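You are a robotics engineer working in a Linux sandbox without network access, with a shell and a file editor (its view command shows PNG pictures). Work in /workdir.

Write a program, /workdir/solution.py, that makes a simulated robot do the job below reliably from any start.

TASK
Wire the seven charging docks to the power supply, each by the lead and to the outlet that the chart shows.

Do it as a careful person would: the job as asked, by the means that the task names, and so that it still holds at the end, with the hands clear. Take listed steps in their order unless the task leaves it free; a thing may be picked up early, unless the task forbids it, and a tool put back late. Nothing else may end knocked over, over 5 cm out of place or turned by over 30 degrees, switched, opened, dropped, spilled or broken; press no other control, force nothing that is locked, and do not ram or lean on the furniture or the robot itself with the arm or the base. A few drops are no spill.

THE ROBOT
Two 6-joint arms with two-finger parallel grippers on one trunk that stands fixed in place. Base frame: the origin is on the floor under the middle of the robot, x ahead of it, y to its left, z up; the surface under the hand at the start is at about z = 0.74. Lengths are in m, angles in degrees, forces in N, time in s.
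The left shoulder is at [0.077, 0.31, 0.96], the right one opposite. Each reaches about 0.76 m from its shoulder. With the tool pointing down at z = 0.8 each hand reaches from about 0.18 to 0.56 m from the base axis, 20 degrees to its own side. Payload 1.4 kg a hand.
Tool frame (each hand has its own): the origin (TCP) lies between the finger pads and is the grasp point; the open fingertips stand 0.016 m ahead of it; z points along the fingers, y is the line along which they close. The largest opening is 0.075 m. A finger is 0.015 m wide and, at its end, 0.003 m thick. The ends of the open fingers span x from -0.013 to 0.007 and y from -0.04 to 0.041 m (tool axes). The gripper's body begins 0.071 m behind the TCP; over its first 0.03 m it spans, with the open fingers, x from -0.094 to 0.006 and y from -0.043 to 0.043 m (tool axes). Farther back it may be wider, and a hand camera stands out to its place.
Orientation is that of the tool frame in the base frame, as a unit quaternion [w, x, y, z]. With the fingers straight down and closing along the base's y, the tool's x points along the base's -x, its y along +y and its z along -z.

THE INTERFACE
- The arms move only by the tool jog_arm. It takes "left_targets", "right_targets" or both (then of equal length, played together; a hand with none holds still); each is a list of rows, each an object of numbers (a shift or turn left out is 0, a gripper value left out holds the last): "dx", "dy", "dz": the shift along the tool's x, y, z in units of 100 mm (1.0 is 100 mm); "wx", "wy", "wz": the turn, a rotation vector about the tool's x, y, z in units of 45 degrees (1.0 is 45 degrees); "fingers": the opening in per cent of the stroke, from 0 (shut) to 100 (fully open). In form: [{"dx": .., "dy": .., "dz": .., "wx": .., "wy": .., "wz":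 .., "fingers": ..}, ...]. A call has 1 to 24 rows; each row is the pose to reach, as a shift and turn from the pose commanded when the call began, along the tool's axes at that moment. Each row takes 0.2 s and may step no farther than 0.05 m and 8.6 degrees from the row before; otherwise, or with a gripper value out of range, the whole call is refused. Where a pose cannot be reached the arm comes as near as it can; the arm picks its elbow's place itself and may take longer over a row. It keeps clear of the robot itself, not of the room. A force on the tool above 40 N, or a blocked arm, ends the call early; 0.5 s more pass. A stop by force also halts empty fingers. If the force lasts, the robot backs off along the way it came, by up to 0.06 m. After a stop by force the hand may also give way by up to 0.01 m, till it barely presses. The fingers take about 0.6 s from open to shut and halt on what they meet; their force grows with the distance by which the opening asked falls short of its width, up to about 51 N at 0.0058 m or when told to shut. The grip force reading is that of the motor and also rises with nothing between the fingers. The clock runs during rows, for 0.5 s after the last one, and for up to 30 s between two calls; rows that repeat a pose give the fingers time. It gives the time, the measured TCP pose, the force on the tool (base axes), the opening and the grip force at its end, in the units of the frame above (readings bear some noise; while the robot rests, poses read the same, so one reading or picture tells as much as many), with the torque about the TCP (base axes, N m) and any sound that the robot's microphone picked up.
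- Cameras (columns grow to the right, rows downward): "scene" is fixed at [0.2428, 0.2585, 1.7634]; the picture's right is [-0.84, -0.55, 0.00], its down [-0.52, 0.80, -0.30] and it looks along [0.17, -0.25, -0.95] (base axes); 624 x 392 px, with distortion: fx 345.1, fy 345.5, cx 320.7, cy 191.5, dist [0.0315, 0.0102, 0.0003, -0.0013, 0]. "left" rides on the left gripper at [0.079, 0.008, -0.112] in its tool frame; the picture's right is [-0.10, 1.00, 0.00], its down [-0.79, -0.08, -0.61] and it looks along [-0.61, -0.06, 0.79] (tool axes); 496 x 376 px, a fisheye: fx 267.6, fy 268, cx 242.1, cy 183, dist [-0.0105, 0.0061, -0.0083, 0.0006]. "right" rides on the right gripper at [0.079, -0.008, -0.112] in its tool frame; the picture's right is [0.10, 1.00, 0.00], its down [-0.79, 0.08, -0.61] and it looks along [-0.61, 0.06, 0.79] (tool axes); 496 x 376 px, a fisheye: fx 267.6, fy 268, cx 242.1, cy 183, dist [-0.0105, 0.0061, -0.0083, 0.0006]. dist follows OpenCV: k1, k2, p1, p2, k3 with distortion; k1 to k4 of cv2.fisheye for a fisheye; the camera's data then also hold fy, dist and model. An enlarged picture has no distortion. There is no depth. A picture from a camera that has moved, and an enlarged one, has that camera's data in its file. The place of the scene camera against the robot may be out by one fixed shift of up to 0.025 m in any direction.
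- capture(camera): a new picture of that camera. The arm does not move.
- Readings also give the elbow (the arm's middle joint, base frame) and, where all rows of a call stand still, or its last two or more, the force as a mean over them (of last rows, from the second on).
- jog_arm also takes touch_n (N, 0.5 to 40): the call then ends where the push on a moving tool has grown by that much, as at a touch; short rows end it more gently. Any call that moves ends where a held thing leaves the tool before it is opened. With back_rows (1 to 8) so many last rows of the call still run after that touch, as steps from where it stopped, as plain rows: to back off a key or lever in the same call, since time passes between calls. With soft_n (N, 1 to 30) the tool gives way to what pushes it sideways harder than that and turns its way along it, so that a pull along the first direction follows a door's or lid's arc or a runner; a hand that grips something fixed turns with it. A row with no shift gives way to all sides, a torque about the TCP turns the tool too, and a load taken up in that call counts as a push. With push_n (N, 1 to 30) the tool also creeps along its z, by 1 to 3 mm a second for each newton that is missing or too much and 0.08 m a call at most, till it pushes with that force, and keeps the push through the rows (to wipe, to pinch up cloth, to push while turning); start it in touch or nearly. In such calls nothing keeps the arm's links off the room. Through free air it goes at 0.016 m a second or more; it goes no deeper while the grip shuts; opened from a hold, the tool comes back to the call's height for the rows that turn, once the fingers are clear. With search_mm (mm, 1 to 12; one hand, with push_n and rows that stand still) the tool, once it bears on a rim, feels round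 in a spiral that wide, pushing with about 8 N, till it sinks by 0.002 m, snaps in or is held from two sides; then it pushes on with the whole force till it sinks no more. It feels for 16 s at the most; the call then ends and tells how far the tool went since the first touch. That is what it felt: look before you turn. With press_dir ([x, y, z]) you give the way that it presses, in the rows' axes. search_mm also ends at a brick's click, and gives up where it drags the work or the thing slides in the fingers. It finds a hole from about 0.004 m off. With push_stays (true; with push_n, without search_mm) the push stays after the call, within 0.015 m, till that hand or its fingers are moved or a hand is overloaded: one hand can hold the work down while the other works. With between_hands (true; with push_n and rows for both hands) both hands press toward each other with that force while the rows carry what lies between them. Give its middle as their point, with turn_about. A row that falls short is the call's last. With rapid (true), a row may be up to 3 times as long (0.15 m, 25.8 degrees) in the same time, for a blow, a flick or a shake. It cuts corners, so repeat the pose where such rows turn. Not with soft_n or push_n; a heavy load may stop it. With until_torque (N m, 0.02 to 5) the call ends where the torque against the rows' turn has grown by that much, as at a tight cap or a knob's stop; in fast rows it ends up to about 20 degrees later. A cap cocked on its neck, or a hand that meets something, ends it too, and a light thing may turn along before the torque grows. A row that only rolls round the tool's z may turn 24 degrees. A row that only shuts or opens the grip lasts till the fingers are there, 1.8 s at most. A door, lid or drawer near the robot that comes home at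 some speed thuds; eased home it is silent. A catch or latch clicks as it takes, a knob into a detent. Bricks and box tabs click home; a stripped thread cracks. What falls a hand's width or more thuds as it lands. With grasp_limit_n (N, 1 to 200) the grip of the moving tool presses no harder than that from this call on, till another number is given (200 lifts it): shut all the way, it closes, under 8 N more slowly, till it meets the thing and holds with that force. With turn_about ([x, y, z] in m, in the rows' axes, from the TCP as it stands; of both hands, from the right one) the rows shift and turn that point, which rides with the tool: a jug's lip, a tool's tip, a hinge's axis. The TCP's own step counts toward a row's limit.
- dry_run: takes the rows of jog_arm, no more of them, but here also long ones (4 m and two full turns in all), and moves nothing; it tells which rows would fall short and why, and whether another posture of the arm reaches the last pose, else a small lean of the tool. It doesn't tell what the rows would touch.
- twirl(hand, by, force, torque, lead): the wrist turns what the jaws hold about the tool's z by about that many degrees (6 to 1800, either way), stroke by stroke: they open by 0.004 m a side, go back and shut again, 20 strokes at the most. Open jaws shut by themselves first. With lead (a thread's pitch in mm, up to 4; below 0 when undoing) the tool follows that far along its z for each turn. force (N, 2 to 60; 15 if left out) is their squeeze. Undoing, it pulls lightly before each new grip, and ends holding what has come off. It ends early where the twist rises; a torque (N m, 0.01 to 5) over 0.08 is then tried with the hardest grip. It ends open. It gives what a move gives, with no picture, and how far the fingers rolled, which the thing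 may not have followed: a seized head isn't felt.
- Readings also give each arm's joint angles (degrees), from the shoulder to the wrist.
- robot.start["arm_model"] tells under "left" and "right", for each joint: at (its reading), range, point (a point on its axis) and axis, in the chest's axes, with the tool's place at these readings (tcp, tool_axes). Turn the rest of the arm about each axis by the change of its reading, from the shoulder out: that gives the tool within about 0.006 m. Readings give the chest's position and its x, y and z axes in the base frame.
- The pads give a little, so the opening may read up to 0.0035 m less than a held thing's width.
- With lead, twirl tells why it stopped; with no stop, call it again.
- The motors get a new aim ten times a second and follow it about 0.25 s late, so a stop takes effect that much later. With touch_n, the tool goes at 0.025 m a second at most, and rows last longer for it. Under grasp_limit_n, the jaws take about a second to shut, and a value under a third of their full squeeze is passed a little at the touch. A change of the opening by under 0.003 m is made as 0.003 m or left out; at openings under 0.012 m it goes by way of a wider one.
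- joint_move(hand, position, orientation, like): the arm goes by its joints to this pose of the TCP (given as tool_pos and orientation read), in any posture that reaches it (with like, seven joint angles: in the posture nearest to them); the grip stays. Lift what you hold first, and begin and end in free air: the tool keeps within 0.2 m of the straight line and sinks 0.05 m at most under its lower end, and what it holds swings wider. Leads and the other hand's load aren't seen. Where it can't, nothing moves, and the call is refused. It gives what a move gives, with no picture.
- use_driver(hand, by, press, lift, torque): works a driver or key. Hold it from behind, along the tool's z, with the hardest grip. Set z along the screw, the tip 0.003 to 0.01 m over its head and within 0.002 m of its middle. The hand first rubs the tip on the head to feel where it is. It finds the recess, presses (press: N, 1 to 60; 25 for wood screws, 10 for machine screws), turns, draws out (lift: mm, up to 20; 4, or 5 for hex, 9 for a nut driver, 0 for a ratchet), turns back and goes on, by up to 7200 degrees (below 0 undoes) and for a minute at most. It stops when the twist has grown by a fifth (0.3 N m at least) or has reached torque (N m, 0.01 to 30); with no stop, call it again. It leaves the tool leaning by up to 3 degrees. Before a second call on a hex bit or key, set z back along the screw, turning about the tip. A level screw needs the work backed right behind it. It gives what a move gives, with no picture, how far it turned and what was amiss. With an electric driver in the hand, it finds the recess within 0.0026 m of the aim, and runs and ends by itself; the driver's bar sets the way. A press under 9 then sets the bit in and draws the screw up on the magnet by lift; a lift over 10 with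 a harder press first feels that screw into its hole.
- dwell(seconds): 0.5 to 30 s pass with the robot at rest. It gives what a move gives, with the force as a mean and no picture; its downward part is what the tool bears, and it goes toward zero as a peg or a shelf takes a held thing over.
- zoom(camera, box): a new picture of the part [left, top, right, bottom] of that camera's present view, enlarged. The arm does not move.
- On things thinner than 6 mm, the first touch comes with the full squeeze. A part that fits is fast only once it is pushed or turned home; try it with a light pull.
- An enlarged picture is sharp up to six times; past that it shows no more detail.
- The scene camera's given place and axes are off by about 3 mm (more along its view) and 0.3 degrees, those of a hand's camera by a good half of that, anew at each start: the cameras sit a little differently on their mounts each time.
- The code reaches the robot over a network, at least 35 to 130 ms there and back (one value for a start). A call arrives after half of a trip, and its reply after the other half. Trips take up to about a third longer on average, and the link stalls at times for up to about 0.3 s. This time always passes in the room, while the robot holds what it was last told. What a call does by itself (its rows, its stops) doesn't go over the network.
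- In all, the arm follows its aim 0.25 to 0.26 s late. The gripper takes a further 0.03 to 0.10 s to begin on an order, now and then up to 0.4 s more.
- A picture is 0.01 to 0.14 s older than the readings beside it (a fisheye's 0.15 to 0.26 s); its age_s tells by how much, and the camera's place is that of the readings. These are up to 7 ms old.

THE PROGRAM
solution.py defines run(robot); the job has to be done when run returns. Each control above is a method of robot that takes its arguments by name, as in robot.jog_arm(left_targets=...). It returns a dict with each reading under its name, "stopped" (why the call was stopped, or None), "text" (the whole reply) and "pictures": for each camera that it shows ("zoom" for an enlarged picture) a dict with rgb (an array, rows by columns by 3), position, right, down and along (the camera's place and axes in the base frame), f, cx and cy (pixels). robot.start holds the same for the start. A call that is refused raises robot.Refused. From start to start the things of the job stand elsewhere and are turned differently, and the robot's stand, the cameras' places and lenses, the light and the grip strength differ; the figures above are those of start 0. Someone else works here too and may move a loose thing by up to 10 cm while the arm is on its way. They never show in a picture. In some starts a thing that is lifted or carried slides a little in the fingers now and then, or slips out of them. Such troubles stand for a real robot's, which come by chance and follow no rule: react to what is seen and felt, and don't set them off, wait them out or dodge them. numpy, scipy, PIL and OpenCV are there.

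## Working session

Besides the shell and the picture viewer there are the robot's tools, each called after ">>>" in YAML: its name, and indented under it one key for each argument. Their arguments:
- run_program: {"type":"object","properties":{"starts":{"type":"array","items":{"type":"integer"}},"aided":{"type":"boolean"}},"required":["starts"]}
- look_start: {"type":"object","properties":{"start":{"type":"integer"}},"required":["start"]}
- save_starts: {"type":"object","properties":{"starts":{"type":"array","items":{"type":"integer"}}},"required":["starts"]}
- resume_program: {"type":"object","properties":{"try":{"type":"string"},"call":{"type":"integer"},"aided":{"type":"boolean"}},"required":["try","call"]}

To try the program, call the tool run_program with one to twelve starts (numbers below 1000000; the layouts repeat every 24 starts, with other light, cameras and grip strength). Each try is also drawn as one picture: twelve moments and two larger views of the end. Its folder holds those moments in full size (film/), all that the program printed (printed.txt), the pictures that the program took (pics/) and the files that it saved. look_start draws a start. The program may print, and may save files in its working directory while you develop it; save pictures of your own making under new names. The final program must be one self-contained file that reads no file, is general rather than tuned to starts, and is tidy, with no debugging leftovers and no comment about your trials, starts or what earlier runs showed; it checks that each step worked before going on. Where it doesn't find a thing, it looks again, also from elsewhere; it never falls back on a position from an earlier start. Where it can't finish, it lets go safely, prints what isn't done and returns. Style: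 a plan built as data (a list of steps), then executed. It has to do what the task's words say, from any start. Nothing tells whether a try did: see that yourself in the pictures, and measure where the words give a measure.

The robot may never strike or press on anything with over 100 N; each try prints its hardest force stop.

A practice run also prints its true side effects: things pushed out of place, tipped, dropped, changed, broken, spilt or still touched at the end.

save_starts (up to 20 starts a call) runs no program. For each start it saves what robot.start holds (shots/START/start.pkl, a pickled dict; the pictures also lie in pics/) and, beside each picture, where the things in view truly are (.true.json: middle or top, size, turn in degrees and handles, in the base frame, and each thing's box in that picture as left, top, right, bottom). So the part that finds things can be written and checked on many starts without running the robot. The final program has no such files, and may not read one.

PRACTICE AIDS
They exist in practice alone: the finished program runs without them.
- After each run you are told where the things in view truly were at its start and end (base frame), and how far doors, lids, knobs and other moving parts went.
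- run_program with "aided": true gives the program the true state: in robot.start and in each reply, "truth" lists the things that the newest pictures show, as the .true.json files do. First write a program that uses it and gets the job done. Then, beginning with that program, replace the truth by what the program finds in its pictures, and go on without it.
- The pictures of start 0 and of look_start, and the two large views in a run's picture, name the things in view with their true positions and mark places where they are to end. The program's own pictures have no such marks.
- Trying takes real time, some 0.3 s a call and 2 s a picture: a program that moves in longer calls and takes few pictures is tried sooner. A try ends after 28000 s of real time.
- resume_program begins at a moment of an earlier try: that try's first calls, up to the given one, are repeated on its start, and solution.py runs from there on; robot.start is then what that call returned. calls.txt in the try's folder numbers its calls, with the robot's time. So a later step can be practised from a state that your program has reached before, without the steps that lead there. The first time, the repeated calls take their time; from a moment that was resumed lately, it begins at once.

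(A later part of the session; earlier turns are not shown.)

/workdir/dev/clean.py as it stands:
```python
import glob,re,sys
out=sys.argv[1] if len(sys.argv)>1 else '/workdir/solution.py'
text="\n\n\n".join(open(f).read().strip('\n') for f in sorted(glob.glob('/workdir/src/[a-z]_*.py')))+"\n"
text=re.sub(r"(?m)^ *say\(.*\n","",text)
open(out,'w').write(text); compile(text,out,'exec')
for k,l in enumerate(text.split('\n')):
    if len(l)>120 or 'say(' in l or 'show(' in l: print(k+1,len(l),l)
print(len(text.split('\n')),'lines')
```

```bash
cd /workdir; python3 dev/clean.py; python3 -m pyflakes solution.py 2>&1 | head; grep -n "open(\|pickle\|truth\|say\b\|show\b" solution.py | head; sed -n 140,620p solution.py
```

```text
1724 lines
python3.13: No module named pyflakes
1046:    """Comes down on a cable and closes on it. The white one may not show in the hand's shade."""
        return np.all((pixels >= margin) & (pixels <= size - margin), axis=-1)


def sample(image, pixels):
    """The image's values at pixels of any shape [..., 2]."""
    grid = np.asarray(pixels, np.float32)
    flat = grid.reshape(-1, grid.shape[-2], 2)
    values = cv2.remap(image, flat, None, cv2.INTER_LINEAR, borderMode=cv2.BORDER_REPLICATE)
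    return values.reshape(grid.shape[:-1] + image.shape[2:])


def peak_offset(before, at, after):
    """Where a parabola through three values round a peak has its top."""
    return np.clip(0.5 * (before - after) / np.minimum(before - 2 * at + after, -1e-9), -1, 1)


# ------------------------------------------------------------------------ seeing the station

def find_holes(view):
    """The middles of the dark round spots in a picture, in pixels."""
    grey = cv2.GaussianBlur(view.grey, (0, 0), 0.7)
    radii = view.focal * 3 * MM / np.geomspace(0.45, 0.12, 7)
    layers = []
    for radius in radii:
        soft = cv2.GaussianBlur(grey, (0, 0), radius / np.sqrt(2))
        xx, yy, xy = (cv2.Sobel(soft, cv2.CV_32F, *order) for order in ((2, 0), (0, 2), (1, 1)))
        layers.append(radius ** 2 / 16 * (xx + yy - np.sqrt((xx - yy) ** 2 + 4 * xy ** 2)))
    layers = np.array(layers)
    peaks = (layers == ndimage.maximum_filter(layers, size=(3, 5, 5))) & (layers > 0.04)
    angles = np.linspace(0, 2 * np.pi, 24, endpoint=False)
    fan = np.c_[np.cos(angles), np.sin(angles)][:, None] * np.linspace(0, 1.8, 19)[:, None]
    holes = []
    for layer, row, column in zip(*np.nonzero(peaks)):
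        middle, radius = np.array([column, row], float), radii[layer]
        if not view.inside(middle, 1.8 * radius):
            continue
        for _ in range(4):
            profile = sample(grey, middle + radius * fan)
            floor, rim = profile[:, :3].mean(), profile[:, 10:].max(axis=1)
            dark = np.clip(((floor + np.median(rim)) / 2 - profile) / 0.05 + 0.5, 0, 1)
            reach = np.minimum.accumulate(dark, axis=1).sum(axis=1) / 10
            middle = middle + 2 * radius * (reach[:, None] * fan[:, 10]).mean(axis=0)
        waves = np.abs(np.fft.rfft(reach)) / max(reach.sum(), 1e-6)
        if rim.min() - floor > 0.15 and waves[2] < 0.2 and np.linalg.norm(waves[3:]) < 0.04:
            if all(np.hypot(*(other - middle)) > 3 for other in holes):
                holes.append(middle)
    return np.array(holes).reshape(-1, 2)


def find_socket(view, middle, reach=6 * MM):
    """The pixel of a socket that is expected near a point, even if half hidden; else None."""
    grain = 0.15 * MM
    steps = np.arange(-reach - 4 * MM, reach + 4 * MM, grain)
    face = middle + np.stack(np.broadcast_arrays(0, steps, steps[:, None]), axis=-1)
    patch = cv2.GaussianBlur(sample(view.grey, view.project(face)), (0, 0), 1.5)
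    slopes = [cv2.Sobel(patch, cv2.CV_32F, *order) / 8 for order in ((1, 0), (0, 1))]
    size = np.hypot(*slopes)
    count, votes = len(steps), 0
    for angle in np.arange(0, 360, 7.5) * DEG:
        outward = np.array([np.cos(angle), np.sin(angle)])
        radial = np.maximum(slopes[0] * outward[0] + slopes[1] * outward[1], 0)
        vote = (radial / (size + 1e-6)) ** 6 * size / (size + 0.04)
        shift = np.c_[np.eye(2), -outward * 3 * MM / grain]
        votes = votes + cv2.warpAffine(vote.astype(np.float32), shift, (count, count)) / 48
    votes[np.hypot(steps, steps[:, None]) > reach] = 0
    row, column = np.unravel_index(votes.argmax(), votes.shape)
    if votes.max() < 0.3:
        return None
    top = np.maximum(votes[row - 4:row + 5, column - 4:column + 5] - 0.8 * votes.max(), 0)
    return view.project(np.tensordot(top / top.sum(), face[row - 4:row + 5, column - 4:column + 5]))


def fit_camera(view, points, pixels, prior, slack, noise=0.3):
    """Moves the view's camera till points fall on their pixels, within slack of the prior.

    Returns each point's remaining error in pixels and the information matrix of the fit.
    """
    stiffness = np.diag(1 / np.square(slack))
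    for _ in range(8):
        local, axes = view.local(points), view.camera[:3, :3]
        error = pixels - view.project(points)
        slope = np.zeros((len(points), 2, 3))
        slope[:, 0, 0] = slope[:, 1, 1] = 1
        slope[:, :, 2] = -local[:, :2] / local[:, 2:]
        slope = slope @ axes.T * (view.focal / local[:, 2, None, None])
        lever = (points - view.camera[:3, 3])[:, None]
        slope = np.concatenate([-slope, np.cross(slope, lever)], axis=2)
        size = np.linalg.norm(error, axis=1)
        weight = 1 / noise ** 2 / (1 + (size / max(2 * noise, 1.5 * np.median(size))) ** 4)
        seen = np.einsum("n,nij,nik->jk", weight, slope, slope)
        pull = np.einsum("n,nij,ni->j", weight, slope, error)
        pull += stiffness @ difference(prior, view.camera)
        view.camera = nudged(view.camera, np.linalg.solve(seen + stiffness, pull))
    return np.linalg.norm(pixels - view.project(points), axis=1), seen


def pair_up(view, holes, tolerance):
    """The sockets that a hole lies near in the picture, and those holes."""
    if len(holes) == 0:
        return np.zeros(0, int), holes
    gaps = np.linalg.norm(view.project(HOLES)[:, None] - holes, axis=2)
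    near = gaps.min(axis=1) < tolerance
    return np.flatnonzero(near), holes[gaps.argmin(axis=1)[near]]


def follow_station(view):
    """Places a view by the sockets, knowing its place to some millimetres."""
    holes, prior = find_holes(view), view.camera
    slack = np.r_[[2 * MM] * 3, [0.6 * DEG] * 3]
    shifts = (holes - view.project(HOLES)[:, None]).reshape(-1, 2)
    shifts = shifts[np.linalg.norm(shifts, axis=1) < 0.05 * view.focal]
    if len(shifts) < 2:
        return None
    support = np.sum(np.linalg.norm(shifts - shifts[:, None], axis=2) < 0.012 * view.focal, axis=1)
    shift = shifts[np.argmax(support - 25 * np.linalg.norm(shifts, axis=1) / view.focal)]
    which, pixels = pair_up(view, holes - shift, 0.015 * view.focal)
    pixels = pixels + shift
    for tolerance in (0.008, 0.003):
        fit_camera(view, HOLES[which], pixels, prior, slack)
        which, pixels = pair_up(view, holes, tolerance * view.focal)
        if len(which) < 2:
            return None
    return fit_camera(view, HOLES[which], pixels, prior, slack)


def recognise_station(view):
    """Places a view by the pattern of the sockets, knowing only roughly how it is turned."""
    holes, prior = find_holes(view), view.camera
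    slack = np.r_[[1.0] * 3, [5 * DEG] * 3]
    rays = view.rays(holes)
    flat = rays / rays[:, :1]
    options = []
    for a, b in np.ndindex(len(holes), len(holes)):
        step = flat[a] - flat[b]
        if step[1] < 0.1 or step[1] > 0.32 or abs(step[2]) > 0.3 * step[1]:
            continue
        for k in range(6):
            view.camera = pose(prior[:3, :3], HOLES[k] - flat[a] * 40 * MM / step[1])
            which, pixels = [k, k + 1], holes[[a, b]]
            for tolerance in (0.04, 0.02, 0.01, 0.003):
                fit_camera(view, HOLES[which], pixels, prior, slack)
                which, pixels = pair_up(view, holes, tolerance * view.focal)
                if len(which) < 3:
                    break
            else:
                if np.sum(which >= 7) >= 1 and np.sum(which < 7) >= 3:
                    options.append((len(which), view.camera, which, pixels))
    view.camera = prior
    if not options:
        return None
    count, camera, which, pixels = max(options, key=lambda option: option[0])
    rivals = [n for n, other, _, _ in options if abs(other[1, 3] - camera[1, 3]) > 20 * MM]
    if count < max([6] + [n + 1 for n in rivals]):
        return None
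    view.camera = camera
    return fit_camera(view, HOLES[which], pixels, prior, slack)


# -------------------------------------------------------------------------- seeing the plugs

# A plug's frame lies in the middle of its body, with x toward the barrel.
RADIUS, HALF = 7.5 * MM, 14.55 * MM
TIP = np.array([24 * MM, 0, 0])
CABLE = 2.3 * MM  # the radius of a cable
LENGTH = 415 * MM  # of a lead, between the middles of its plugs
STRIDE = 5 * MM  # the step in which a cable is followed
HUES = {"red": 0, "orange": 23, "yellow": 50, "green": 138, "blue": 220, "purple": 275}
COLOURS = tuple(colour for _, colour, _ in CHART)


def plug_pose(x, y, z, heading, pitch=0.0):
    return pose(turn([0, 0, heading]) @ turn([0, -pitch, 0]), [x, y, z])


def heading_of(T):
    return np.arctan2(T[1, 0], T[0, 0])


def table_brightness(view, light, plain):
    """How bright the bare table would be at each pixel."""
    step = 6
    rows, columns = np.mgrid[:light.shape[0]:step, :light.shape[1]:step]
    pixels = np.stack([columns, rows], axis=-1)
    spots = view.on_plane(pixels, 2, TABLE)
    bare = plain[::step, ::step] & (view.rays(pixels)[..., 2] < -0.1) & ~on_station(spots)
    values = light[::step, ::step]
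    if bare.sum() < 50:
        return np.full_like(light, np.median(light))
    ground = np.full_like(values, np.percentile(values[bare], 65))
    for blur, low, high in ((14, 0.55, 1.35), (8, 0.75, 1.2), (6, 0.85, 1.12)):
        weight = (bare & (values > low * ground) & (values < high * ground)).astype(np.float32)
        total, count = (cv2.GaussianBlur(image, (0, 0), blur) for image in (values * weight, weight))
        ground = (total + 0.02 * ground) / (count + 0.02)
    return cv2.resize(ground, light.shape[::-1])


def colour_layers(view):
    """For each lead, an image that falls off at the lead's edge, and a mask of its colour."""
    if not hasattr(view, "layers"):
        rgb = cv2.GaussianBlur(view.rgb, (0, 0), 0.8)
        hue, saturation, value = cv2.split(cv2.cvtColor(rgb, cv2.COLOR_RGB2HSV))
        off = np.abs((hue - np.array(list(HUES.values()))[:, None, None] + 180) % 360 - 180)
        chroma = saturation * value
        vivid = (saturation > 0.3) & (chroma > 15)
        view.layers = {}
        for k, colour in enumerate(HUES):
            own = (off.argmin(axis=0) == k) & (off[k] < 35)
            softened = cv2.GaussianBlur(own.astype(np.float32), (0, 0), 0.7)
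            view.layers[colour] = (chroma * np.minimum(1, 2 * softened), own & vivid)
        light = rgb.min(axis=2)
        ground = table_brightness(view, light, saturation < 0.2)
        view.layers["white"] = (light, (light > 1.14 * ground + 2) & (saturation < 0.2))
    return view.layers


def lead_masks(view, colour):
    """Where a lead shows in a picture, and where the other leads do."""
    layers = colour_layers(view)
    others = np.any([layers[other][1] for other in COLOURS if other != colour], axis=0)
    return layers[colour][1].astype(np.float32), others.astype(np.float32)


def share_of(view, mask, frame, xs, ys, z=0):
    """The share of a level patch (in mm, in a plug's or cable's frame) that a mask covers."""
    patch = np.stack(np.broadcast_arrays(np.asarray(xs)[:, None], ys, z), axis=-1) * MM
    return sample(mask, view.project(apply(frame, patch))).mean()


def outline(view, plug):
    """Points on the outline of a plug's body, in the plug's frame, with their picture normals."""
    eye = apply(np.linalg.inv(plug), view.camera[:3, 3])
    facing = np.arctan2(eye[2], eye[1])
    spread = np.arccos(min(1.0, RADIUS / np.hypot(eye[1], eye[2])))
    points, tangents = [], []
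    for angle in (facing - spread, facing + spread):
        for x in np.linspace(-HALF + 2 * MM, HALF - 2 * MM, 14):
            points.append([x, RADIUS * np.cos(angle), RADIUS * np.sin(angle)])
            tangents.append([1, 0, 0])
    for end in (-1, 1):
        far_rim = end * eye[0] > HALF
        middle, span = (facing + np.pi, np.pi - spread) if far_rim else (facing, spread)
        rim = RADIUS - 0.15 * MM
        for angle in middle + span * np.linspace(-0.85, 0.85, 16):
            points.append([end * (HALF - 0.5 * MM), rim * np.cos(angle), rim * np.sin(angle)])
            tangents.append([0, -np.sin(angle), np.cos(angle)])
    points, tangents = np.array(points), np.array(tangents)
    pixels = view.project(apply(plug, points))
    along = unit(view.project(apply(plug, points + 0.1 * MM * tangents)) - pixels)
    normals = np.c_[along[:, 1], -along[:, 0]]
    outward = np.sum(normals * (pixels - view.project(plug[:3, 3])), axis=1)
    normals *= np.sign(outward)[:, None]

    # Where the strain relief leaves the body there is no edge to see.
    root, tail = view.project(apply(plug, [[-HALF, 0, 0], [-HALF - 25 * MM, 0, 0]]))
    share = np.clip((pixels - root) @ (tail - root) / np.sum((tail - root) ** 2), 0, 1)
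    gap = np.linalg.norm(pixels - root - share[:, None] * (tail - root), axis=1)
    free = gap > 4.2 * MM * view.focal / view.local(plug[:3, 3])[2]
    return points[free], normals[free]


def fit_plug(view, colour, prior, slack, reach=4 * MM, tool=None):
    """Fits a plug's outline to the picture's edges, within slack (plug axes) of the prior.

    Returns the pose and the share of the unhidden outline that lies on an edge. If a tool holds
    the plug, its pads hide the flanks, and a white plug may be darker than what is behind it.
    """
    layer, plug, slack = colour_layers(view)[colour][0], prior, np.asarray(slack)
    step, agreement, others = np.zeros(6), 0.0, lead_masks(view, colour)[1]

    def moved(step):
        return prior @ pose(turn(step[3:]), step[:3])

    for window in reach * np.array([1, 0.7, 0.45, 0.3, 0.2]) + 0.4 * MM:
        points, normals = outline(view, plug)
        if tool is not None:
            ahead = np.maximum(points[:, 0], apply(np.linalg.inv(tool) @ plug, points)[:, 0])
            bare = (np.abs(points[:, 1]) < 6.6 * MM) | (ahead > 7 * MM)
            points, normals = points[bare], normals[bare]
        pixels, scale = view.project(apply(plug, points)), view.focal / view.local(plug[:3, 3])[2]
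        if not (scale > 0 and view.inside(pixels, 2).mean() > 0.7):
            return prior, 0.0
        offsets = np.arange(-np.ceil(window * scale) - 2, np.ceil(window * scale) + 2.1, 0.5)
        profile = sample(layer, pixels[:, None] + normals[:, None] * offsets[:, None])
        fall = -ndimage.gaussian_filter1d(profile, max(1.5, 0.25 * MM * scale), axis=1, order=1)
        fall = np.abs(fall) if tool is not None and colour == "white" else fall
        favoured = fall * np.exp(-0.5 * (offsets / (window * scale)) ** 2)
        each, at = np.arange(len(points)), 1 + favoured[:, 1:-1].argmax(axis=1)
        strength = fall[each, at]
        edge = offsets[at] + 0.5 * peak_offset(fall[each, at - 1], strength, fall[each, at + 1])
        trust = np.clip(strength / max(0.5 * np.percentile(strength, 75), 1.0), 0, 1)
        hidden = sample(others, pixels - normals * 1 * MM * scale) > 0.5
        trust *= view.inside(pixels, 2) & ~hidden
        found = pixels + normals * edge[:, None]

        def misses(step):
            return np.sum((view.project(apply(moved(step), points)) - found) * normals, axis=1)

        noise = max(0.5, 0.15 * window * scale)
        for _ in range(4):
            miss = misses(step)
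            slope = np.array([misses(step + 1e-5 * e) - miss for e in np.eye(6)]).T / 1e-5
            weight = trust ** 2 / noise ** 2 / (1 + (miss / noise) ** 2) / 4
            normal = slope.T @ (slope * weight[:, None]) + np.diag(slack ** -2.0)
            step = step - np.linalg.solve(normal, slope.T @ (weight * miss) + step / slack ** 2)
        plug = moved(step)
        on_edge = (np.abs(misses(step)) < max(1.0, 0.4 * MM * scale)) & (trust > 0.4)
        agreement = on_edge.mean() / max(1 - 0.8 * hidden.mean(), 0.6)
    return plug, agreement


def likeness(view, masks, middles, heading):
    """How well a lying plug at each of these places explains a lead's mask: about 1 at best."""
    own, others = masks
    axis, middles = np.array([np.cos(heading), np.sin(heading), 0]), middles[:, None]
    sight = unit(middles - view.camera[:3, 3])
    across = np.cross(axis, sight)
    overhang = RADIUS * np.abs(sight @ axis) / np.linalg.norm(across, axis=-1)

    def shares(xs, ys, beyond=0):
        x, y = (grid.ravel() * MM for grid in np.meshgrid(xs, ys))
        pixels = view.project(middles + axis * (x + beyond * overhang)[..., None] + unit(across) * y[:, None])
        return sample(own, pixels).mean(axis=1), sample(others, pixels).mean(axis=1)

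    body, over_body = shares([-12, -8, -4, 0, 4, 8, 12], [-5, 0, 5])
    tail, over_tail = shares([-17, -20, -23, -27], [0], -1)
    flanks = shares([-10, -3, 3, 10], [-10, 10])[0]
    nose = shares([17, 21], [-3, 0, 3], 1)[0]
    shoulders = shares([-18, -22], [-6.5, 6.5], -1)[0]
    return (0.8 * (body + 0.7 * np.minimum(over_body, body)) + 0.2 * (tail + 0.6 * over_tail)
            - 0.6 * flanks - 0.4 * nose - 0.3 * shoulders)


def overlaps(plug, places):
    """Whether these places are too near a plug to be the middle of another one."""
    along, aside, _ = np.abs(apply(np.linalg.inv(plug), places)).T
    return (along < 27 * MM) & (aside < 11.5 * MM)


def find_plugs(view, colour, area):
    """The plugs of one colour that lie in an area (x0, x1, y0, y1), also under other leads.

    Returns (merit, pose) for each, the surest first; the merit is about 2 at best.
    """
    xs, ys = np.arange(area[0], area[1], MM), np.arange(area[2], area[3], MM)
    ground = np.stack(np.broadcast_arrays(xs[:, None], ys, TABLE + RADIUS), axis=-1)
    pixels, masks = view.project(ground), lead_masks(view, colour)
    own, others = ((sample(mask, pixels) > 0.5) & view.inside(pixels) & ~on_station(ground) for mask in masks)
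    bridged = ndimage.binary_closing(own, iterations=5) & ndimage.binary_dilation(others)
    depth = ndimage.distance_transform_edt(own | bridged)
    thick = ndimage.binary_dilation((depth > 3.9) & (ndimage.maximum_filter(depth, size=21) < 17), iterations=2)
    places, headings = ground[::2, ::2][thick[::2, ::2]], np.arange(0, 360, 10) * DEG
    if len(places) == 0:
        return []
    scores = np.array([likeness(view, masks, places, heading) for heading in headings])
    slack = np.r_[10 * MM, 10 * MM, 2.5 * MM, 1e-6, 6 * DEG, 20 * DEG]
    plugs = []
    for _ in range(8):
        way, place = np.unravel_index(scores.argmax(), scores.shape)
        if scores.max() < 0.45:
            break
        plug, agreement = fit_plug(view, colour, plug_pose(*places[place], headings[way]), slack, 3 * MM)
        merit = scores.max() + agreement
        scores[:, np.linalg.norm(places - places[place], axis=1) < 6 * MM] = 0
        if (agreement > 0.45 and merit > 1.12 and share_of(view, masks[0], plug, range(-12, 13), range(-5, 6)) > 0.4
                and not any(overlaps(other, plug[:3, 3]) for _, other in plugs)):
            plugs.append((merit, plug))
            scores[:, overlaps(plug, places)] = 0
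    return sorted(plugs, key=lambda found: -found[0])


def trace_cable(view, colour, plug, length, other_end=()):
    """Follows a plug's cable back over the table, as long as it shows or lies under other leads.

    Returns, for every STRIDE, the length from the plug's middle and a frame with x toward the plug.
    Such a trace of the lead's other end may be given; that stretch then counts as another lead.
    """
    own, others = lead_masks(view, colour)
    stretch = np.zeros_like(own)
    for _, frame in other_end:
        radius = STRIDE * view.focal / distance(frame, view.camera)
        cv2.circle(stretch, view.project(frame[:3, 3]).astype(int).tolist(), int(radius) + 1, 1, cv2.FILLED)
    own, others = own * (1 - stretch), np.maximum(others, own * stretch)
    bends = np.array([0, -7, 7, -16, 16, -28, 28]) * DEG
    start = apply(plug, [-HALF - STRIDE, 0, 0])
    paths, scores, gaps = np.array([[np.r_[start, heading_of(plug)]]]), np.zeros(1), np.zeros(1)
    for level in np.maximum(start[2] - 1 * MM * np.arange(length / STRIDE), TABLE + CABLE):
        headings = (paths[:, -1, 3, None] + bends).ravel()
        axes = np.c_[np.cos(headings), np.sin(headings), 0 * headings]
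        points = np.repeat(paths[:, -1, :3], len(bends), axis=0) - STRIDE * axes
        points[:, 2] = level
        pixels = view.project(points[:, None] + np.cross(UP, axes)[:, None] * np.linspace(-2, 2, 5)[:, None] * MM)
        seen, hidden = (sample(mask, pixels).mean(axis=1) * view.inside(pixels[:, 2]) for mask in (own, others))
        gaps = (np.repeat(gaps, len(bends)) + np.where(hidden > 0.4, 1, 3)) * (seen < 0.4)
        scores = (scores[:, None] - 1.5 * bends ** 2).ravel() + seen + 0.5 * hidden
        order = np.array([k for k in np.argsort(-scores) if gaps[k] < 9], int)
        if len(order) == 0:
            break
        steps = np.c_[points, headings]
        cells = np.round(steps[order] / [MM, MM, 1, 10 * DEG])
        keep = order[np.sort(np.unique(cells, axis=0, return_index=True)[1])[:60]]
        paths = np.concatenate([paths[keep // len(bends)], steps[keep, None]], axis=1)
        scores, gaps = scores[keep], gaps[keep]
    steps = np.c_[paths[0, :, :3], ndimage.uniform_filter1d(paths[0, :, 3], 4)]
    return [(HALF + (k + 1) * STRIDE, plug_pose(*step)) for k, step in enumerate(steps)]


def last_crossing(view, colour, plug, covers, length):
    """How far behind a plug's middle a lead of the colours in covers still lies across it; else 0."""
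    frames = [(back, plug @ pose(position=[-back, 0, 0])) for back in STRIDE * np.arange(1, 4)]
    frames += trace_cable(view, colour, plug, length)
    return max((back for mask in (lead_masks(view, cover)[0] for cover in covers)
                for back, frame in frames if share_of(view, mask, frame, [-2, 0, 2], [0]) > 0.5), default=0.0)


# ----------------------------------------------------------------------------------- the arms

JOINTS = [0, 1, 3, 4, 5, 6]  # the readings hold a third joint that does not exist
STIFFNESS = np.array([80, 80, 80, 10, 10, 10])  # of the joints, in N m per radian
SHOULDER_AND_ELBOW, WRIST = [0, 1, 2], [3, 4]
POSTURE = np.array([0, 35, 100, 25, 90, 0]) * DEG  # joint angles in the middle of the work
STROKE = 75 * MM
GREY = 100  # the middling brightness that pictures are brought to
STAND = (0.17, 0.9)  # front and top of the robot's own stand, with a margin, in the base frame
PARKED = (0.2, 0.93)  # inner side and underside of a parked hand, with a margin, in the base frame


def hand_points():
    """Points on the outside of the nearly shut fingers, the gripper's body and the camera."""
    slices = np.array(((16, -6, 6, 14), (5, -15, 6, 16), (-10, -28, 6, 19), (-30, -45, 6, 28),
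                       (-55, -66, 6, 40), (-71, -94, 6, 45), (-101, -94, 6, 50)))
    slices = np.vstack([slices, (slices[1:] + slices[:-1]) / 2, (-88, 60, 95, 30), (-125, 60, 110, 30)])
    return np.array([(x, side * half, z) for z, front, back, half in slices
                     for x in np.linspace(front, back, 4) for side in np.linspace(-1, 1, 5)]) * MM


def even_gain(tones):
    """The gain for each colour that takes out a camera's cast and gives it the usual brightness."""
    levels = tones.mean(axis=1, keepdims=True)
    return GREY / np.median(levels) / np.median(tones / levels, axis=0)


HAND = hand_points()
HAND_AND_WRIST = np.vstack([HAND, np.array([(0, y, z) for y in (-68, 68) for z in (-130, -230)]) * MM])


class Arm:
    """One arm with its camera. It moves to true poses in the station frame.

    The true pose is base @ chain(joints + offsets), with the base, the joints' offsets and the
    camera's mount learned from every picture that shows the station.
    """

    def __init__(self, robot, name):
        self.robot, self.name = robot, name
        self.side = 1 if name == "left" else -1
        start = robot.start
        model = start["arm_model"][name]
        chest = pose(squared_up(np.array(start["chest axes"]).T), start["chest position"])
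        self.zero = np.array(model["at"])[JOINTS] * DEG
        self.limits = np.array(model["range"])[JOINTS].T * DEG
        self.pivots = apply(chest, np.array(model["point"])[JOINTS])
        self.axes = unit(np.array(model["axis"])[JOINTS] @ chest[:3, :3].T)
        self.home = chest @ pose(squared_up(np.array(model["tool_axes"]).T), model["tcp"])
        self.errors = np.zeros(18)
        self.sightings = []
        self.centres = []  # points midway between the fingers, as the camera saw them
        self.friction = np.array([0.42, 1.15, 1.0, 0.92, 0.62, 0.55]) * DEG
        self.bias = np.zeros(6)  # how far the command leads a joint in the middle of its friction
        self.strain = 0.0  # how far a load has bent the wrist in the last move
        self.command = None  # the commanded pose, where it is known
        self.partner = self
        self.sounds = ""
        self.tones = []  # the middling colour of each picture; the bench and the station are grey
        self.read(start)
        self.lens = start["pictures"][name]
        self.mount = np.linalg.inv(self.chain(self.joints)[0]) @ camera_pose(self.lens)

    # Kinematics.

    def chain(self, joints):
        """The tool's pose in the base frame at these joint angles, and its Jacobian."""
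```

>>> run_program:
  starts: [179,180,182,183,184,185,186,187,188,189,190,191]

```text
start 179: the program ran to its end; ended at 1460 s after 961 calls; force stops 0; side effects: none; picture: runs/029_start179/film.png
truly, at the start (base frame, m): red lead middle [0.405, 0.141, 0.743]; red plug middle [0.509, 0.2, 0.747], turned 108.0 degrees; red plug middle [0.519, 0.154, 0.747], turned 110.0 degrees; blue lead middle [0.302, 0.125, 0.744]; blue plug middle [0.415, 0.154, 0.748], turned 89.0 degrees; blue plug middle [0.419, 0.107, 0.748], turned 93.0 degrees; yellow lead middle [0.289, 0.001, 0.744]; yellow plug middle [0.402, 0.033, 0.747], turned 94.0 degrees; yellow plug middle [0.406, -0.013, 0.747], turned 95.0 degrees; green lead middle [0.355, 0.024, 0.743]; green plug middle [0.47, 0.049, 0.747], turned 91.0 degrees; green plug middle [0.471, 0.003, 0.747], turned 91.0 degrees; white lead middle [0.285, -0.166, 0.743]; white plug middle [0.396, -0.126, 0.747], turned 99.0 degrees; white plug middle [0.403, -0.171, 0.747], turned 99.0 degrees; orange lead middle [0.284, -0.321, 0.743]
truly, at the end (base frame, m): red lead middle [0.42, 0.109, 0.767]; red plug middle [0.556, 0.11, 0.819], turned 90.0 degrees; red plug middle [0.481, 0.05, 0.764], turned 91.0 degrees; blue lead middle [0.427, -0.087, 0.796]; blue plug middle [0.556, -0.07, 0.819], turned 90.0 degrees; blue plug middle [0.481, -0.03, 0.764], turned 90.0 degrees; yellow lead middle [0.425, -0.136, 0.769]; yellow plug middle [0.556, -0.16, 0.819], turned 90.0 degrees; yellow plug middle [0.481, -0.19, 0.764], turned 90.0 degrees; green lead middle [0.422, 0.128, 0.769]; green plug middle [0.556, 0.2, 0.819], turned 90.0 degrees; green plug middle [0.481, 0.01, 0.764], turned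 90.0 degrees; white lead middle [0.433, 0.014, 0.775]; white plug middle [0.481, -0.07, 0.764], turned 90.0 degrees; white plug middle [0.556, 0.02, 0.819], turned 91.0 degrees; orange lead middle [0.424, -0.265, 0.767]
14 of 14 plugs are seen to be fully in

start 180: the program ran to its end; ended at 977 s after 672 calls; force stops 0; side effects: none; picture: runs/029_start180/film.png
truly, at the start (base frame, m): red lead middle [0.393, 0.224, 0.743]; red plug middle [0.486, 0.26, 0.747], turned 125.0 degrees; red plug middle [0.512, 0.222, 0.747], turned 125.0 degrees; blue lead middle [0.281, 0.196, 0.743]; blue plug middle [0.397, 0.178, 0.747], turned 70.0 degrees; blue plug middle [0.381, 0.135, 0.747], turned 70.0 degrees; yellow lead middle [0.281, 0.078, 0.743]; yellow plug middle [0.397, 0.095, 0.747], turned 87.0 degrees; yellow plug middle [0.394, 0.049, 0.747], turned 87.0 degrees; green lead middle [0.347, 0.02, 0.743]; green plug middle [0.466, 0.003, 0.747], turned 54.0 degrees; green plug middle [0.439, -0.034, 0.747], turned 54.0 degrees; white lead middle [0.279, -0.092, 0.743]; white plug middle [0.396, -0.095, 0.747], turned 77.0 degrees; white plug middle [0.386, -0.14, 0.747], turned 77.0 degrees; orange lead middle [0.311, -0.22, 0.743]
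truly, at the end (base frame, m): red lead middle [0.445, 0.188, 0.767]; red plug middle [0.556, 0.16, 0.819], turned 90.0 degrees; red plug middle [0.481, 0.1, 0.764], turned 90.0 degrees; blue lead middle [0.435, -0.044, 0.778]; blue plug middle [0.556, -0.02, 0.819], turned 90.0 degrees; blue plug middle [0.481, 0.021, 0.764], turned 89.0 degrees; yellow lead middle [0.425, -0.086, 0.768]; yellow plug middle [0.556, -0.11, 0.819], turned 90.0 degrees; yellow plug middle [0.481, -0.14, 0.764], turned 90.0 degrees; green lead middle [0.439, 0.175, 0.782]; green plug middle [0.481, 0.06, 0.764], turned 90.0 degrees; green plug middle [0.556, 0.25, 0.819], turned 90.0 degrees; white lead middle [0.434, 0.065, 0.773]; white plug middle [0.481, -0.02, 0.764], turned 90.0 degrees; white plug middle [0.556, 0.07, 0.819], turned 90.0 degrees; orange lead middle [0.424, -0.215, 0.767]
14 of 14 plugs are seen to be fully in

start 182: the program ran to its end; ended at 1283 s after 869 calls; force stops 0; side effects: none; picture: runs/029_start182/film.png
truly, at the start (base frame, m): red lead middle [0.242, 0.188, 0.744]; red plug middle [0.325, 0.272, 0.747], turned 126.0 degrees; red plug middle [0.346, 0.238, 0.748], turned 124.0 degrees; blue lead middle [0.406, 0.281, 0.743]; blue plug middle [0.513, 0.232, 0.747], turned 54.0 degrees; blue plug middle [0.486, 0.195, 0.747], turned 54.0 degrees; yellow lead middle [0.344, 0.141, 0.743]; yellow plug middle [0.445, 0.094, 0.747], turned 48.0 degrees; yellow plug middle [0.426, 0.051, 0.747], turned 52.0 degrees; green lead middle [0.272, -0.009, 0.743]; green plug middle [0.389, -0.003, 0.747], turned 82.0 degrees; green plug middle [0.382, -0.048, 0.747], turned 82.0 degrees; white lead middle [0.356, -0.151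, 0.743]; white plug middle [0.459, -0.092, 0.747], turned 109.0 degrees; white plug middle [0.472, -0.137, 0.747], turned 110.0 degrees; orange lead middle [0.283, -0.202, 0.745]
truly, at the end (base frame, m): red lead middle [0.423, 0.167, 0.768]; red plug middle [0.556, 0.16, 0.819], turned 90.0 degrees; red plug middle [0.481, 0.1, 0.764], turned 90.0 degrees; blue lead middle [0.433, -0.043, 0.778]; blue plug middle [0.556, -0.02, 0.819], turned 90.0 degrees; blue plug middle [0.481, 0.02, 0.764], turned 89.0 degrees; yellow lead middle [0.427, -0.083, 0.768]; yellow plug middle [0.556, -0.11, 0.819], turned 90.0 degrees; yellow plug middle [0.481, -0.14, 0.764], turned 90.0 degrees; green lead middle [0.437, 0.174, 0.776]; green plug middle [0.481, 0.06, 0.764], turned 90.0 degrees; green plug middle [0.556, 0.25, 0.819], turned 90.0 degrees; white lead middle [0.434, 0.065, 0.774]; white plug middle [0.481, -0.02, 0.764], turned 90.0 degrees; white plug middle [0.556, 0.07, 0.819], turned 90.0 degrees; orange lead middle [0.424, -0.216, 0.767]
14 of 14 plugs are seen to be fully in

start 183: the program ran to its end; ended at 1138 s after 763 calls; force stops 0; side effects: none; picture: runs/029_start183/film.png
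truly, at the start (base frame, m): red lead middle [0.273, 0.183, 0.743]; red plug middle [0.351, 0.27, 0.747], turned 126.0 degrees; red plug middle [0.379, 0.233, 0.747], turned 126.0 degrees; blue lead middle [0.395, 0.216, 0.744]; blue plug middle [0.503, 0.259, 0.747], turned 101.0 degrees; blue plug middle [0.511, 0.213, 0.747], turned 101.0 degrees; yellow lead middle [0.305, 0.046, 0.743]; yellow plug middle [0.401, 0.113, 0.747], turned 114.0 degrees; yellow plug middle [0.419, 0.071, 0.747], turned 114.0 degrees; green lead middle [0.299, -0.029, 0.743]; green plug middle [0.407, 0.018, 0.747], turned 102.0 degrees; green plug middle [0.417, -0.027, 0.747], turned 102.0 degrees; white lead middle [0.328, -0.094, 0.743]; white plug middle [0.442, -0.066, 0.747], turned 93.0 degrees; white plug middle [0.444, -0.112, 0.747], turned 93.0 degrees; orange lead middle [0.253, -0.158, 0.743]
truly, at the end (base frame, m): red lead middle [0.424, 0.169, 0.768]; red plug middle [0.556, 0.16, 0.819], turned 90.0 degrees; red plug middle [0.481, 0.1, 0.764], turned 90.0 degrees; blue lead middle [0.425, -0.026, 0.77]; blue plug middle [0.556, -0.02, 0.819], turned 90.0 degrees; blue plug middle [0.481, 0.02, 0.764], turned 90.0 degrees; yellow lead middle [0.426, -0.085, 0.769]; yellow plug middle [0.556, -0.11, 0.819], turned 90.0 degrees; yellow plug middle [0.481, -0.14, 0.764], turned 90.0 degrees; green lead middle [0.434, 0.175, 0.777]; green plug middle [0.481, 0.06, 0.764], turned 89.0 degrees; green plug middle [0.556, 0.25, 0.819], turned 90.0 degrees; white lead middle [0.433, 0.064, 0.773]; white plug middle [0.481, -0.02, 0.764], turned 90.0 degrees; white plug middle [0.556, 0.07, 0.819], turned 90.0 degrees; orange lead middle [0.424, -0.215, 0.767]
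14 of 14 plugs are seen to be fully in

start 184: the program ran to its end; ended at 1094 s after 739 calls; force stops 0; side effects: none; picture: runs/029_start184/film.png
truly, at the start (base frame, m): red lead middle [0.399, 0.104, 0.744]; red plug middle [0.505, 0.149, 0.747], turned 102.0 degrees; red plug middle [0.515, 0.104, 0.747], turned 102.0 degrees; blue lead middle [0.274, 0.101, 0.743]; blue plug middle [0.39, 0.087, 0.747], turned 72.0 degrees; blue plug middle [0.376, 0.045, 0.747], turned 74.0 degrees; yellow lead middle [0.327, 0.012, 0.743]; yellow plug middle [0.443, 0.027, 0.747], turned 88.0 degrees; yellow plug middle [0.44, -0.018, 0.747], turned 86.0 degrees; green lead middle [0.313, -0.165, 0.743]; green plug middle [0.41, -0.1, 0.747], turned 113.0 degrees; green plug middle [0.428, -0.142, 0.747], turned 113.0 degrees; white lead middle [0.267, -0.24, 0.743]; white plug middle [0.373, -0.189, 0.747], turned 105.0 degrees; white plug middle [0.384, -0.233, 0.747], turned 105.0 degrees; orange lead middle [0.265, -0.334, 0.743]
truly, at the end (base frame, m): red lead middle [0.419, 0.064, 0.769]; red plug middle [0.556, 0.06, 0.819], turned 90.0 degrees; red plug middle [0.48, 0.0, 0.764], turned 89.0 degrees; blue lead middle [0.437, -0.143, 0.779]; blue plug middle [0.556, -0.12, 0.819], turned 90.0 degrees; blue plug middle [0.481, -0.08, 0.764], turned 90.0 degrees; yellow lead middle [0.433, -0.186, 0.771]; yellow plug middle [0.481, -0.24, 0.764], turned 90.0 degrees; yellow plug middle [0.556, -0.21, 0.819], turned 90.0 degrees; green lead middle [0.437, 0.074, 0.777]; green plug middle [0.481, -0.04, 0.764], turned 90.0 degrees; green plug middle [0.556, 0.15, 0.819], turned 90.0 degrees; white lead middle [0.435, -0.035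, 0.769]; white plug middle [0.481, -0.12, 0.764], turned 89.0 degrees; white plug middle [0.556, -0.03, 0.819], turned 90.0 degrees; orange lead middle [0.424, -0.315, 0.767]
14 of 14 plugs are seen to be fully in

start 185: the program ran to its end; ended at 1517 s after 1001 calls; force stops 0; side effects: none; picture: runs/029_start185/film.png
truly, at the start (base frame, m): red lead middle [0.386, 0.167, 0.744]; red plug middle [0.492, 0.193, 0.747], turned 87.0 degrees; red plug middle [0.509, 0.143, 0.747], turned 88.0 degrees; blue lead middle [0.293, 0.168, 0.743]; blue plug middle [0.403, 0.126, 0.747], turned 60.0 degrees; blue plug middle [0.379, 0.088, 0.747], turned 58.0 degrees; yellow lead middle [0.306, 0.074, 0.743]; yellow plug middle [0.417, 0.035, 0.747], turned 59.0 degrees; yellow plug middle [0.393, -0.005, 0.747], turned 59.0 degrees; green lead middle [0.308, -0.086, 0.743]; green plug middle [0.421, -0.056, 0.747], turned 93.0 degrees; green plug middle [0.424, -0.102, 0.747], turned 93.0 degrees; white lead middle [0.318, -0.163, 0.743]; white plug middle [0.434, -0.145, 0.747], turned 88.0 degrees; white plug middle [0.432, -0.191, 0.747], turned 88.0 degrees; orange lead middle [0.298, -0.281, 0.743]
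truly, at the end (base frame, m): red lead middle [0.425, 0.092, 0.776]; red plug middle [0.555, 0.11, 0.818], turned 91.0 degrees; red plug middle [0.48, 0.05, 0.765], turned 89.0 degrees; blue lead middle [0.439, -0.094, 0.776]; blue plug middle [0.556, -0.07, 0.819], turned 91.0 degrees; blue plug middle [0.48, -0.03, 0.764], turned 90.0 degrees; yellow lead middle [0.426, -0.135, 0.768]; yellow plug middle [0.556, -0.16, 0.819], turned 90.0 degrees; yellow plug middle [0.481, -0.19, 0.764], turned 90.0 degrees; green lead middle [0.425, 0.118, 0.785]; green plug middle [0.481, 0.01, 0.764], turned 89.0 degrees; green plug middle [0.556, 0.2, 0.819], turned 90.0 degrees; white lead middle [0.432, 0.011, 0.775]; white plug middle [0.481, -0.07, 0.764], turned 91.0 degrees; white plug middle [0.555, 0.019, 0.819], turned 92.0 degrees; orange lead middle [0.424, -0.265, 0.767]
14 of 14 plugs are seen to be fully in

start 186: the program ran to its end; ended at 1067 s after 725 calls; force stops 0; side effects: none; picture: runs/029_start186/film.png
truly, at the start (base frame, m): red lead middle [0.399, 0.259, 0.743]; red plug middle [0.515, 0.268, 0.747], turned 83.0 degrees; red plug middle [0.51, 0.223, 0.747], turned 83.0 degrees; blue lead middle [0.27, 0.151, 0.743]; blue plug middle [0.385, 0.177, 0.747], turned 92.0 degrees; blue plug middle [0.386, 0.132, 0.747], turned 92.0 degrees; yellow lead middle [0.366, 0.105, 0.743]; yellow plug middle [0.466, 0.166, 0.747], turned 79.0 degrees; yellow plug middle [0.457, 0.12, 0.747], turned 79.0 degrees; green lead middle [0.315, 0.004, 0.743]; green plug middle [0.432, -0.001, 0.747], turned 77.0 degrees; green plug middle [0.421, -0.045, 0.747], turned 77.0 degrees; white lead middle [0.325, -0.091, 0.743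]; white plug middle [0.442, -0.09, 0.747], turned 79.0 degrees; white plug middle [0.434, -0.135, 0.747], turned 79.0 degrees; orange lead middle [0.429, -0.257, 0.743]
truly, at the end (base frame, m): red lead middle [0.423, 0.168, 0.768]; red plug middle [0.556, 0.16, 0.819], turned 90.0 degrees; red plug middle [0.481, 0.1, 0.764], turned 90.0 degrees; blue lead middle [0.434, -0.046, 0.78]; blue plug middle [0.556, -0.02, 0.819], turned 88.0 degrees; blue plug middle [0.481, 0.02, 0.764], turned 90.0 degrees; yellow lead middle [0.432, -0.162, 0.773]; yellow plug middle [0.556, -0.11, 0.819], turned 89.0 degrees; yellow plug middle [0.481, -0.14, 0.764], turned 90.0 degrees; green lead middle [0.437, 0.174, 0.777]; green plug middle [0.481, 0.06, 0.764], turned 90.0 degrees; green plug middle [0.556, 0.25, 0.819], turned 90.0 degrees; white lead middle [0.432, 0.064, 0.774]; white plug middle [0.481, -0.02, 0.764], turned 89.0 degrees; white plug middle [0.556, 0.07, 0.819], turned 91.0 degrees; orange lead middle [0.423, -0.206, 0.769]
14 of 14 plugs are seen to be fully in

start 187: the program ran to its end; ended at 1413 s after 902 calls; force stops 0; side effects: none; picture: runs/029_start187/film.png
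truly, at the start (base frame, m): red lead middle [0.391, 0.122, 0.744]; red plug middle [0.49, 0.184, 0.747], turned 110.0 degrees; red plug middle [0.507, 0.142, 0.747], turned 111.0 degrees; blue lead middle [0.356, 0.1, 0.746]; blue plug middle [0.474, 0.084, 0.748], turned 75.0 degrees; blue plug middle [0.456, 0.038, 0.747], turned 69.0 degrees; yellow lead middle [0.288, -0.03, 0.743]; yellow plug middle [0.403, -0.013, 0.747], turned 87.0 degrees; yellow plug middle [0.401, -0.059, 0.747], turned 87.0 degrees; green lead middle [0.309, -0.113, 0.743]; green plug middle [0.425, -0.1, 0.747], turned 85.0 degrees; green plug middle [0.421, -0.146, 0.747], turned 85.0 degrees; white lead middle [0.306, -0.234, 0.743]; white plug middle [0.413, -0.189, 0.747], turned 99.0 degrees; white plug middle [0.423, -0.234, 0.747], turned 104.0 degrees; orange lead middle [0.26, -0.3, 0.745]
truly, at the end (base frame, m): red lead middle [0.433, 0.085, 0.778]; red plug middle [0.555, 0.061, 0.818], turned 88.0 degrees; red plug middle [0.481, 0.0, 0.764], turned 90.0 degrees; blue lead middle [0.425, -0.11, 0.781]; blue plug middle [0.48, -0.08, 0.765], turned 91.0 degrees; blue plug middle [0.556, -0.12, 0.819], turned 87.0 degrees; yellow lead middle [0.424, -0.186, 0.768]; yellow plug middle [0.556, -0.21, 0.819], turned 89.0 degrees; yellow plug middle [0.481, -0.24, 0.764], turned 89.0 degrees; green lead middle [0.436, 0.075, 0.774]; green plug middle [0.481, -0.04, 0.764], turned 90.0 degrees; green plug middle [0.556, 0.15, 0.819], turned 90.0 degrees; white lead middle [0.434, -0.035, 0.771]; white plug middle [0.481, -0.12, 0.764], turned 89.0 degrees; white plug middle [0.556, -0.03, 0.819], turned 90.0 degrees; orange lead middle [0.445, -0.314, 0.771]
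14 of 14 plugs are seen to be fully in

start 188: the program ran to its end; ended at 1179 s after 779 calls; force stops 0; side effects: none; picture: runs/029_start188/film.png
truly, at the start (base frame, m): red lead middle [0.411, 0.076, 0.743]; red plug middle [0.519, 0.114, 0.747], turned 104.0 degrees; red plug middle [0.53, 0.069, 0.747], turned 104.0 degrees; blue lead middle [0.265, 0.03, 0.743]; blue plug middle [0.382, 0.037, 0.747], turned 82.0 degrees; blue plug middle [0.376, -0.008, 0.747], turned 82.0 degrees; yellow lead middle [0.293, -0.104, 0.743]; yellow plug middle [0.404, -0.064, 0.747], turned 98.0 degrees; yellow plug middle [0.41, -0.11, 0.747], turned 98.0 degrees; green lead middle [0.31, -0.18, 0.743]; green plug middle [0.425, -0.153, 0.747], turned 92.0 degrees; green plug middle [0.426, -0.199, 0.747], turned 92.0 degrees; white lead middle [0.271, -0.288, 0.745]; white plug middle [0.381, -0.247, 0.747], turned 101.0 degrees; white plug middle [0.387, -0.29, 0.748], turned 95.0 degrees; orange lead middle [0.312, -0.329, 0.743]
truly, at the end (base frame, m): red lead middle [0.427, 0.024, 0.768]; red plug middle [0.556, 0.01, 0.819], turned 90.0 degrees; red plug middle [0.481, -0.05, 0.764], turned 91.0 degrees; blue lead middle [0.439, -0.195, 0.778]; blue plug middle [0.555, -0.17, 0.818], turned 82.0 degrees; blue plug middle [0.481, -0.13, 0.764], turned 89.0 degrees; yellow lead middle [0.427, -0.235, 0.768]; yellow plug middle [0.556, -0.26, 0.819], turned 90.0 degrees; yellow plug middle [0.481, -0.29, 0.764], turned 90.0 degrees; green lead middle [0.437, 0.024, 0.777]; green plug middle [0.481, -0.09, 0.764], turned 89.0 degrees; green plug middle [0.556, 0.1, 0.819], turned 90.0 degrees; white lead middle [0.434,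 -0.086, 0.769]; white plug middle [0.48, -0.17, 0.763], turned 90.0 degrees; white plug middle [0.556, -0.08, 0.818], turned 90.0 degrees; orange lead middle [0.424, -0.366, 0.766]
14 of 14 plugs are seen to be fully in

start 189: the program ran to its end; ended at 1075 s after 737 calls; force stops 0; side effects: none; picture: runs/029_start189/film.png
truly, at the start (base frame, m): red lead middle [0.291, 0.261, 0.743]; red plug middle [0.4, 0.304, 0.747], turned 100.0 degrees; red plug middle [0.408, 0.258, 0.747], turned 100.0 degrees; blue lead middle [0.3, 0.182, 0.743]; blue plug middle [0.416, 0.203, 0.747], turned 89.0 degrees; blue plug middle [0.415, 0.157, 0.747], turned 89.0 degrees; yellow lead middle [0.275, 0.058, 0.743]; yellow plug middle [0.389, 0.084, 0.747], turned 92.0 degrees; yellow plug middle [0.391, 0.038, 0.747], turned 92.0 degrees; green lead middle [0.343, -0.012, 0.743]; green plug middle [0.458, 0.009, 0.747], turned 89.0 degrees; green plug middle [0.458, -0.037, 0.747], turned 89.0 degrees; white lead middle [0.258, -0.13, 0.743]; white plug middle [0.364, -0.08, 0.747], turned 104.0 degrees; white plug middle [0.375, -0.124, 0.747], turned 104.0 degrees; orange lead middle [0.343, -0.156, 0.748]
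truly, at the end (base frame, m): red lead middle [0.423, 0.169, 0.769]; red plug middle [0.556, 0.16, 0.819], turned 90.0 degrees; red plug middle [0.481, 0.1, 0.764], turned 90.0 degrees; blue lead middle [0.441, -0.047, 0.779]; blue plug middle [0.556, -0.02, 0.819], turned 90.0 degrees; blue plug middle [0.48, 0.02, 0.764], turned 90.0 degrees; yellow lead middle [0.422, -0.092, 0.77]; yellow plug middle [0.556, -0.11, 0.819], turned 90.0 degrees; yellow plug middle [0.481, -0.14, 0.764], turned 90.0 degrees; green lead middle [0.437, 0.174, 0.777]; green plug middle [0.481, 0.06, 0.764], turned 90.0 degrees; green plug middle [0.556, 0.25, 0.819], turned 90.0 degrees; white lead middle [0.433, 0.065, 0.775]; white plug middle [0.481, -0.02, 0.764], turned 90.0 degrees; white plug middle [0.556, 0.07, 0.819], turned 90.0 degrees; orange lead middle [0.423, -0.216, 0.768]
14 of 14 plugs are seen to be fully in

start 190: the program ran to its end; ended at 1051 s after 711 calls; force stops 0; side effects: none; picture: runs/029_start190/film.png
truly, at the start (base frame, m): red lead middle [0.395, 0.156, 0.743]; red plug middle [0.497, 0.215, 0.747], turned 108.0 degrees; red plug middle [0.512, 0.171, 0.747], turned 108.0 degrees; blue lead middle [0.28, 0.086, 0.744]; blue plug middle [0.383, 0.142, 0.748], turned 107.0 degrees; blue plug middle [0.396, 0.097, 0.747], turned 107.0 degrees; yellow lead middle [0.349, 0.072, 0.748]; yellow plug middle [0.465, 0.08, 0.747], turned 82.0 degrees; yellow plug middle [0.458, 0.035, 0.747], turned 81.0 degrees; green lead middle [0.307, -0.013, 0.743]; green plug middle [0.422, -0.038, 0.747], turned 67.0 degrees; green plug middle [0.404, -0.08, 0.747], turned 67.0 degrees; white lead middle [0.335, -0.205,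 0.743]; white plug middle [0.428, -0.133, 0.747], turned 117.0 degrees; white plug middle [0.448, -0.174, 0.747], turned 117.0 degrees; orange lead middle [0.396, -0.329, 0.744]
truly, at the end (base frame, m): red lead middle [0.424, 0.119, 0.767]; red plug middle [0.556, 0.11, 0.819], turned 90.0 degrees; red plug middle [0.481, 0.05, 0.764], turned 89.0 degrees; blue lead middle [0.431, -0.094, 0.781]; blue plug middle [0.556, -0.07, 0.819], turned 84.0 degrees; blue plug middle [0.481, -0.03, 0.764], turned 90.0 degrees; yellow lead middle [0.422, -0.142, 0.77]; yellow plug middle [0.556, -0.16, 0.819], turned 90.0 degrees; yellow plug middle [0.481, -0.19, 0.764], turned 90.0 degrees; green lead middle [0.436, 0.124, 0.777]; green plug middle [0.481, 0.01, 0.764], turned 89.0 degrees; green plug middle [0.556, 0.2, 0.819], turned 90.0 degrees; white lead middle [0.432, 0.014, 0.774]; white plug middle [0.481, -0.07, 0.764], turned 90.0 degrees; white plug middle [0.556, 0.02, 0.819], turned 90.0 degrees; orange lead middle [0.423, -0.266, 0.766]
14 of 14 plugs are seen to be fully in

start 191: the program ran to its end; ended at 1297 s after 853 calls; force stops 1, the hardest at 40 N; side effects: none; picture: runs/029_start191/film.png
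truly, at the start (base frame, m): red lead middle [0.387, 0.275, 0.743]; red plug middle [0.502, 0.295, 0.747], turned 89.0 degrees; red plug middle [0.501, 0.249, 0.747], turned 89.0 degrees; blue lead middle [0.359, 0.122, 0.748]; blue plug middle [0.454, 0.188, 0.747], turned 113.0 degrees; blue plug middle [0.472, 0.147, 0.747], turned 113.0 degrees; yellow lead middle [0.299, 0.15, 0.743]; yellow plug middle [0.407, 0.105, 0.747], turned 56.0 degrees; yellow plug middle [0.381, 0.067, 0.747], turned 56.0 degrees; green lead middle [0.345, 0.036, 0.743]; green plug middle [0.465, 0.047, 0.747], turned 74.0 degrees; green plug middle [0.452, 0.003, 0.747], turned 74.0 degrees; white lead middle [0.349, -0.122, 0.743]; white plug middle [0.451, -0.065, 0.747], turned 108.0 degrees; white plug middle [0.465, -0.108, 0.747], turned 108.0 degrees; orange lead middle [0.355, -0.211, 0.743]
truly, at the end (base frame, m): red lead middle [0.422, 0.167, 0.768]; red plug middle [0.556, 0.16, 0.819], turned 90.0 degrees; red plug middle [0.481, 0.1, 0.764], turned 90.0 degrees; blue lead middle [0.42, 0.002, 0.774]; blue plug middle [0.556, -0.02, 0.819], turned 89.0 degrees; blue plug middle [0.481, 0.02, 0.764], turned 90.0 degrees; yellow lead middle [0.425, -0.086, 0.769]; yellow plug middle [0.556, -0.11, 0.819], turned 90.0 degrees; yellow plug middle [0.481, -0.14, 0.764], turned 90.0 degrees; green lead middle [0.438, 0.172, 0.777]; green plug middle [0.481, 0.06, 0.764], turned 90.0 degrees; green plug middle [0.556, 0.25, 0.819], turned 90.0 degrees; white lead middle [0.433, 0.065, 0.773]; white plug middle [0.481, -0.02, 0.764], turned 90.0 degrees; white plug middle [0.556, 0.07, 0.819], turned 90.0 degrees; orange lead middle [0.424, -0.215, 0.767]
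14 of 14 plugs are seen to be fully in
```

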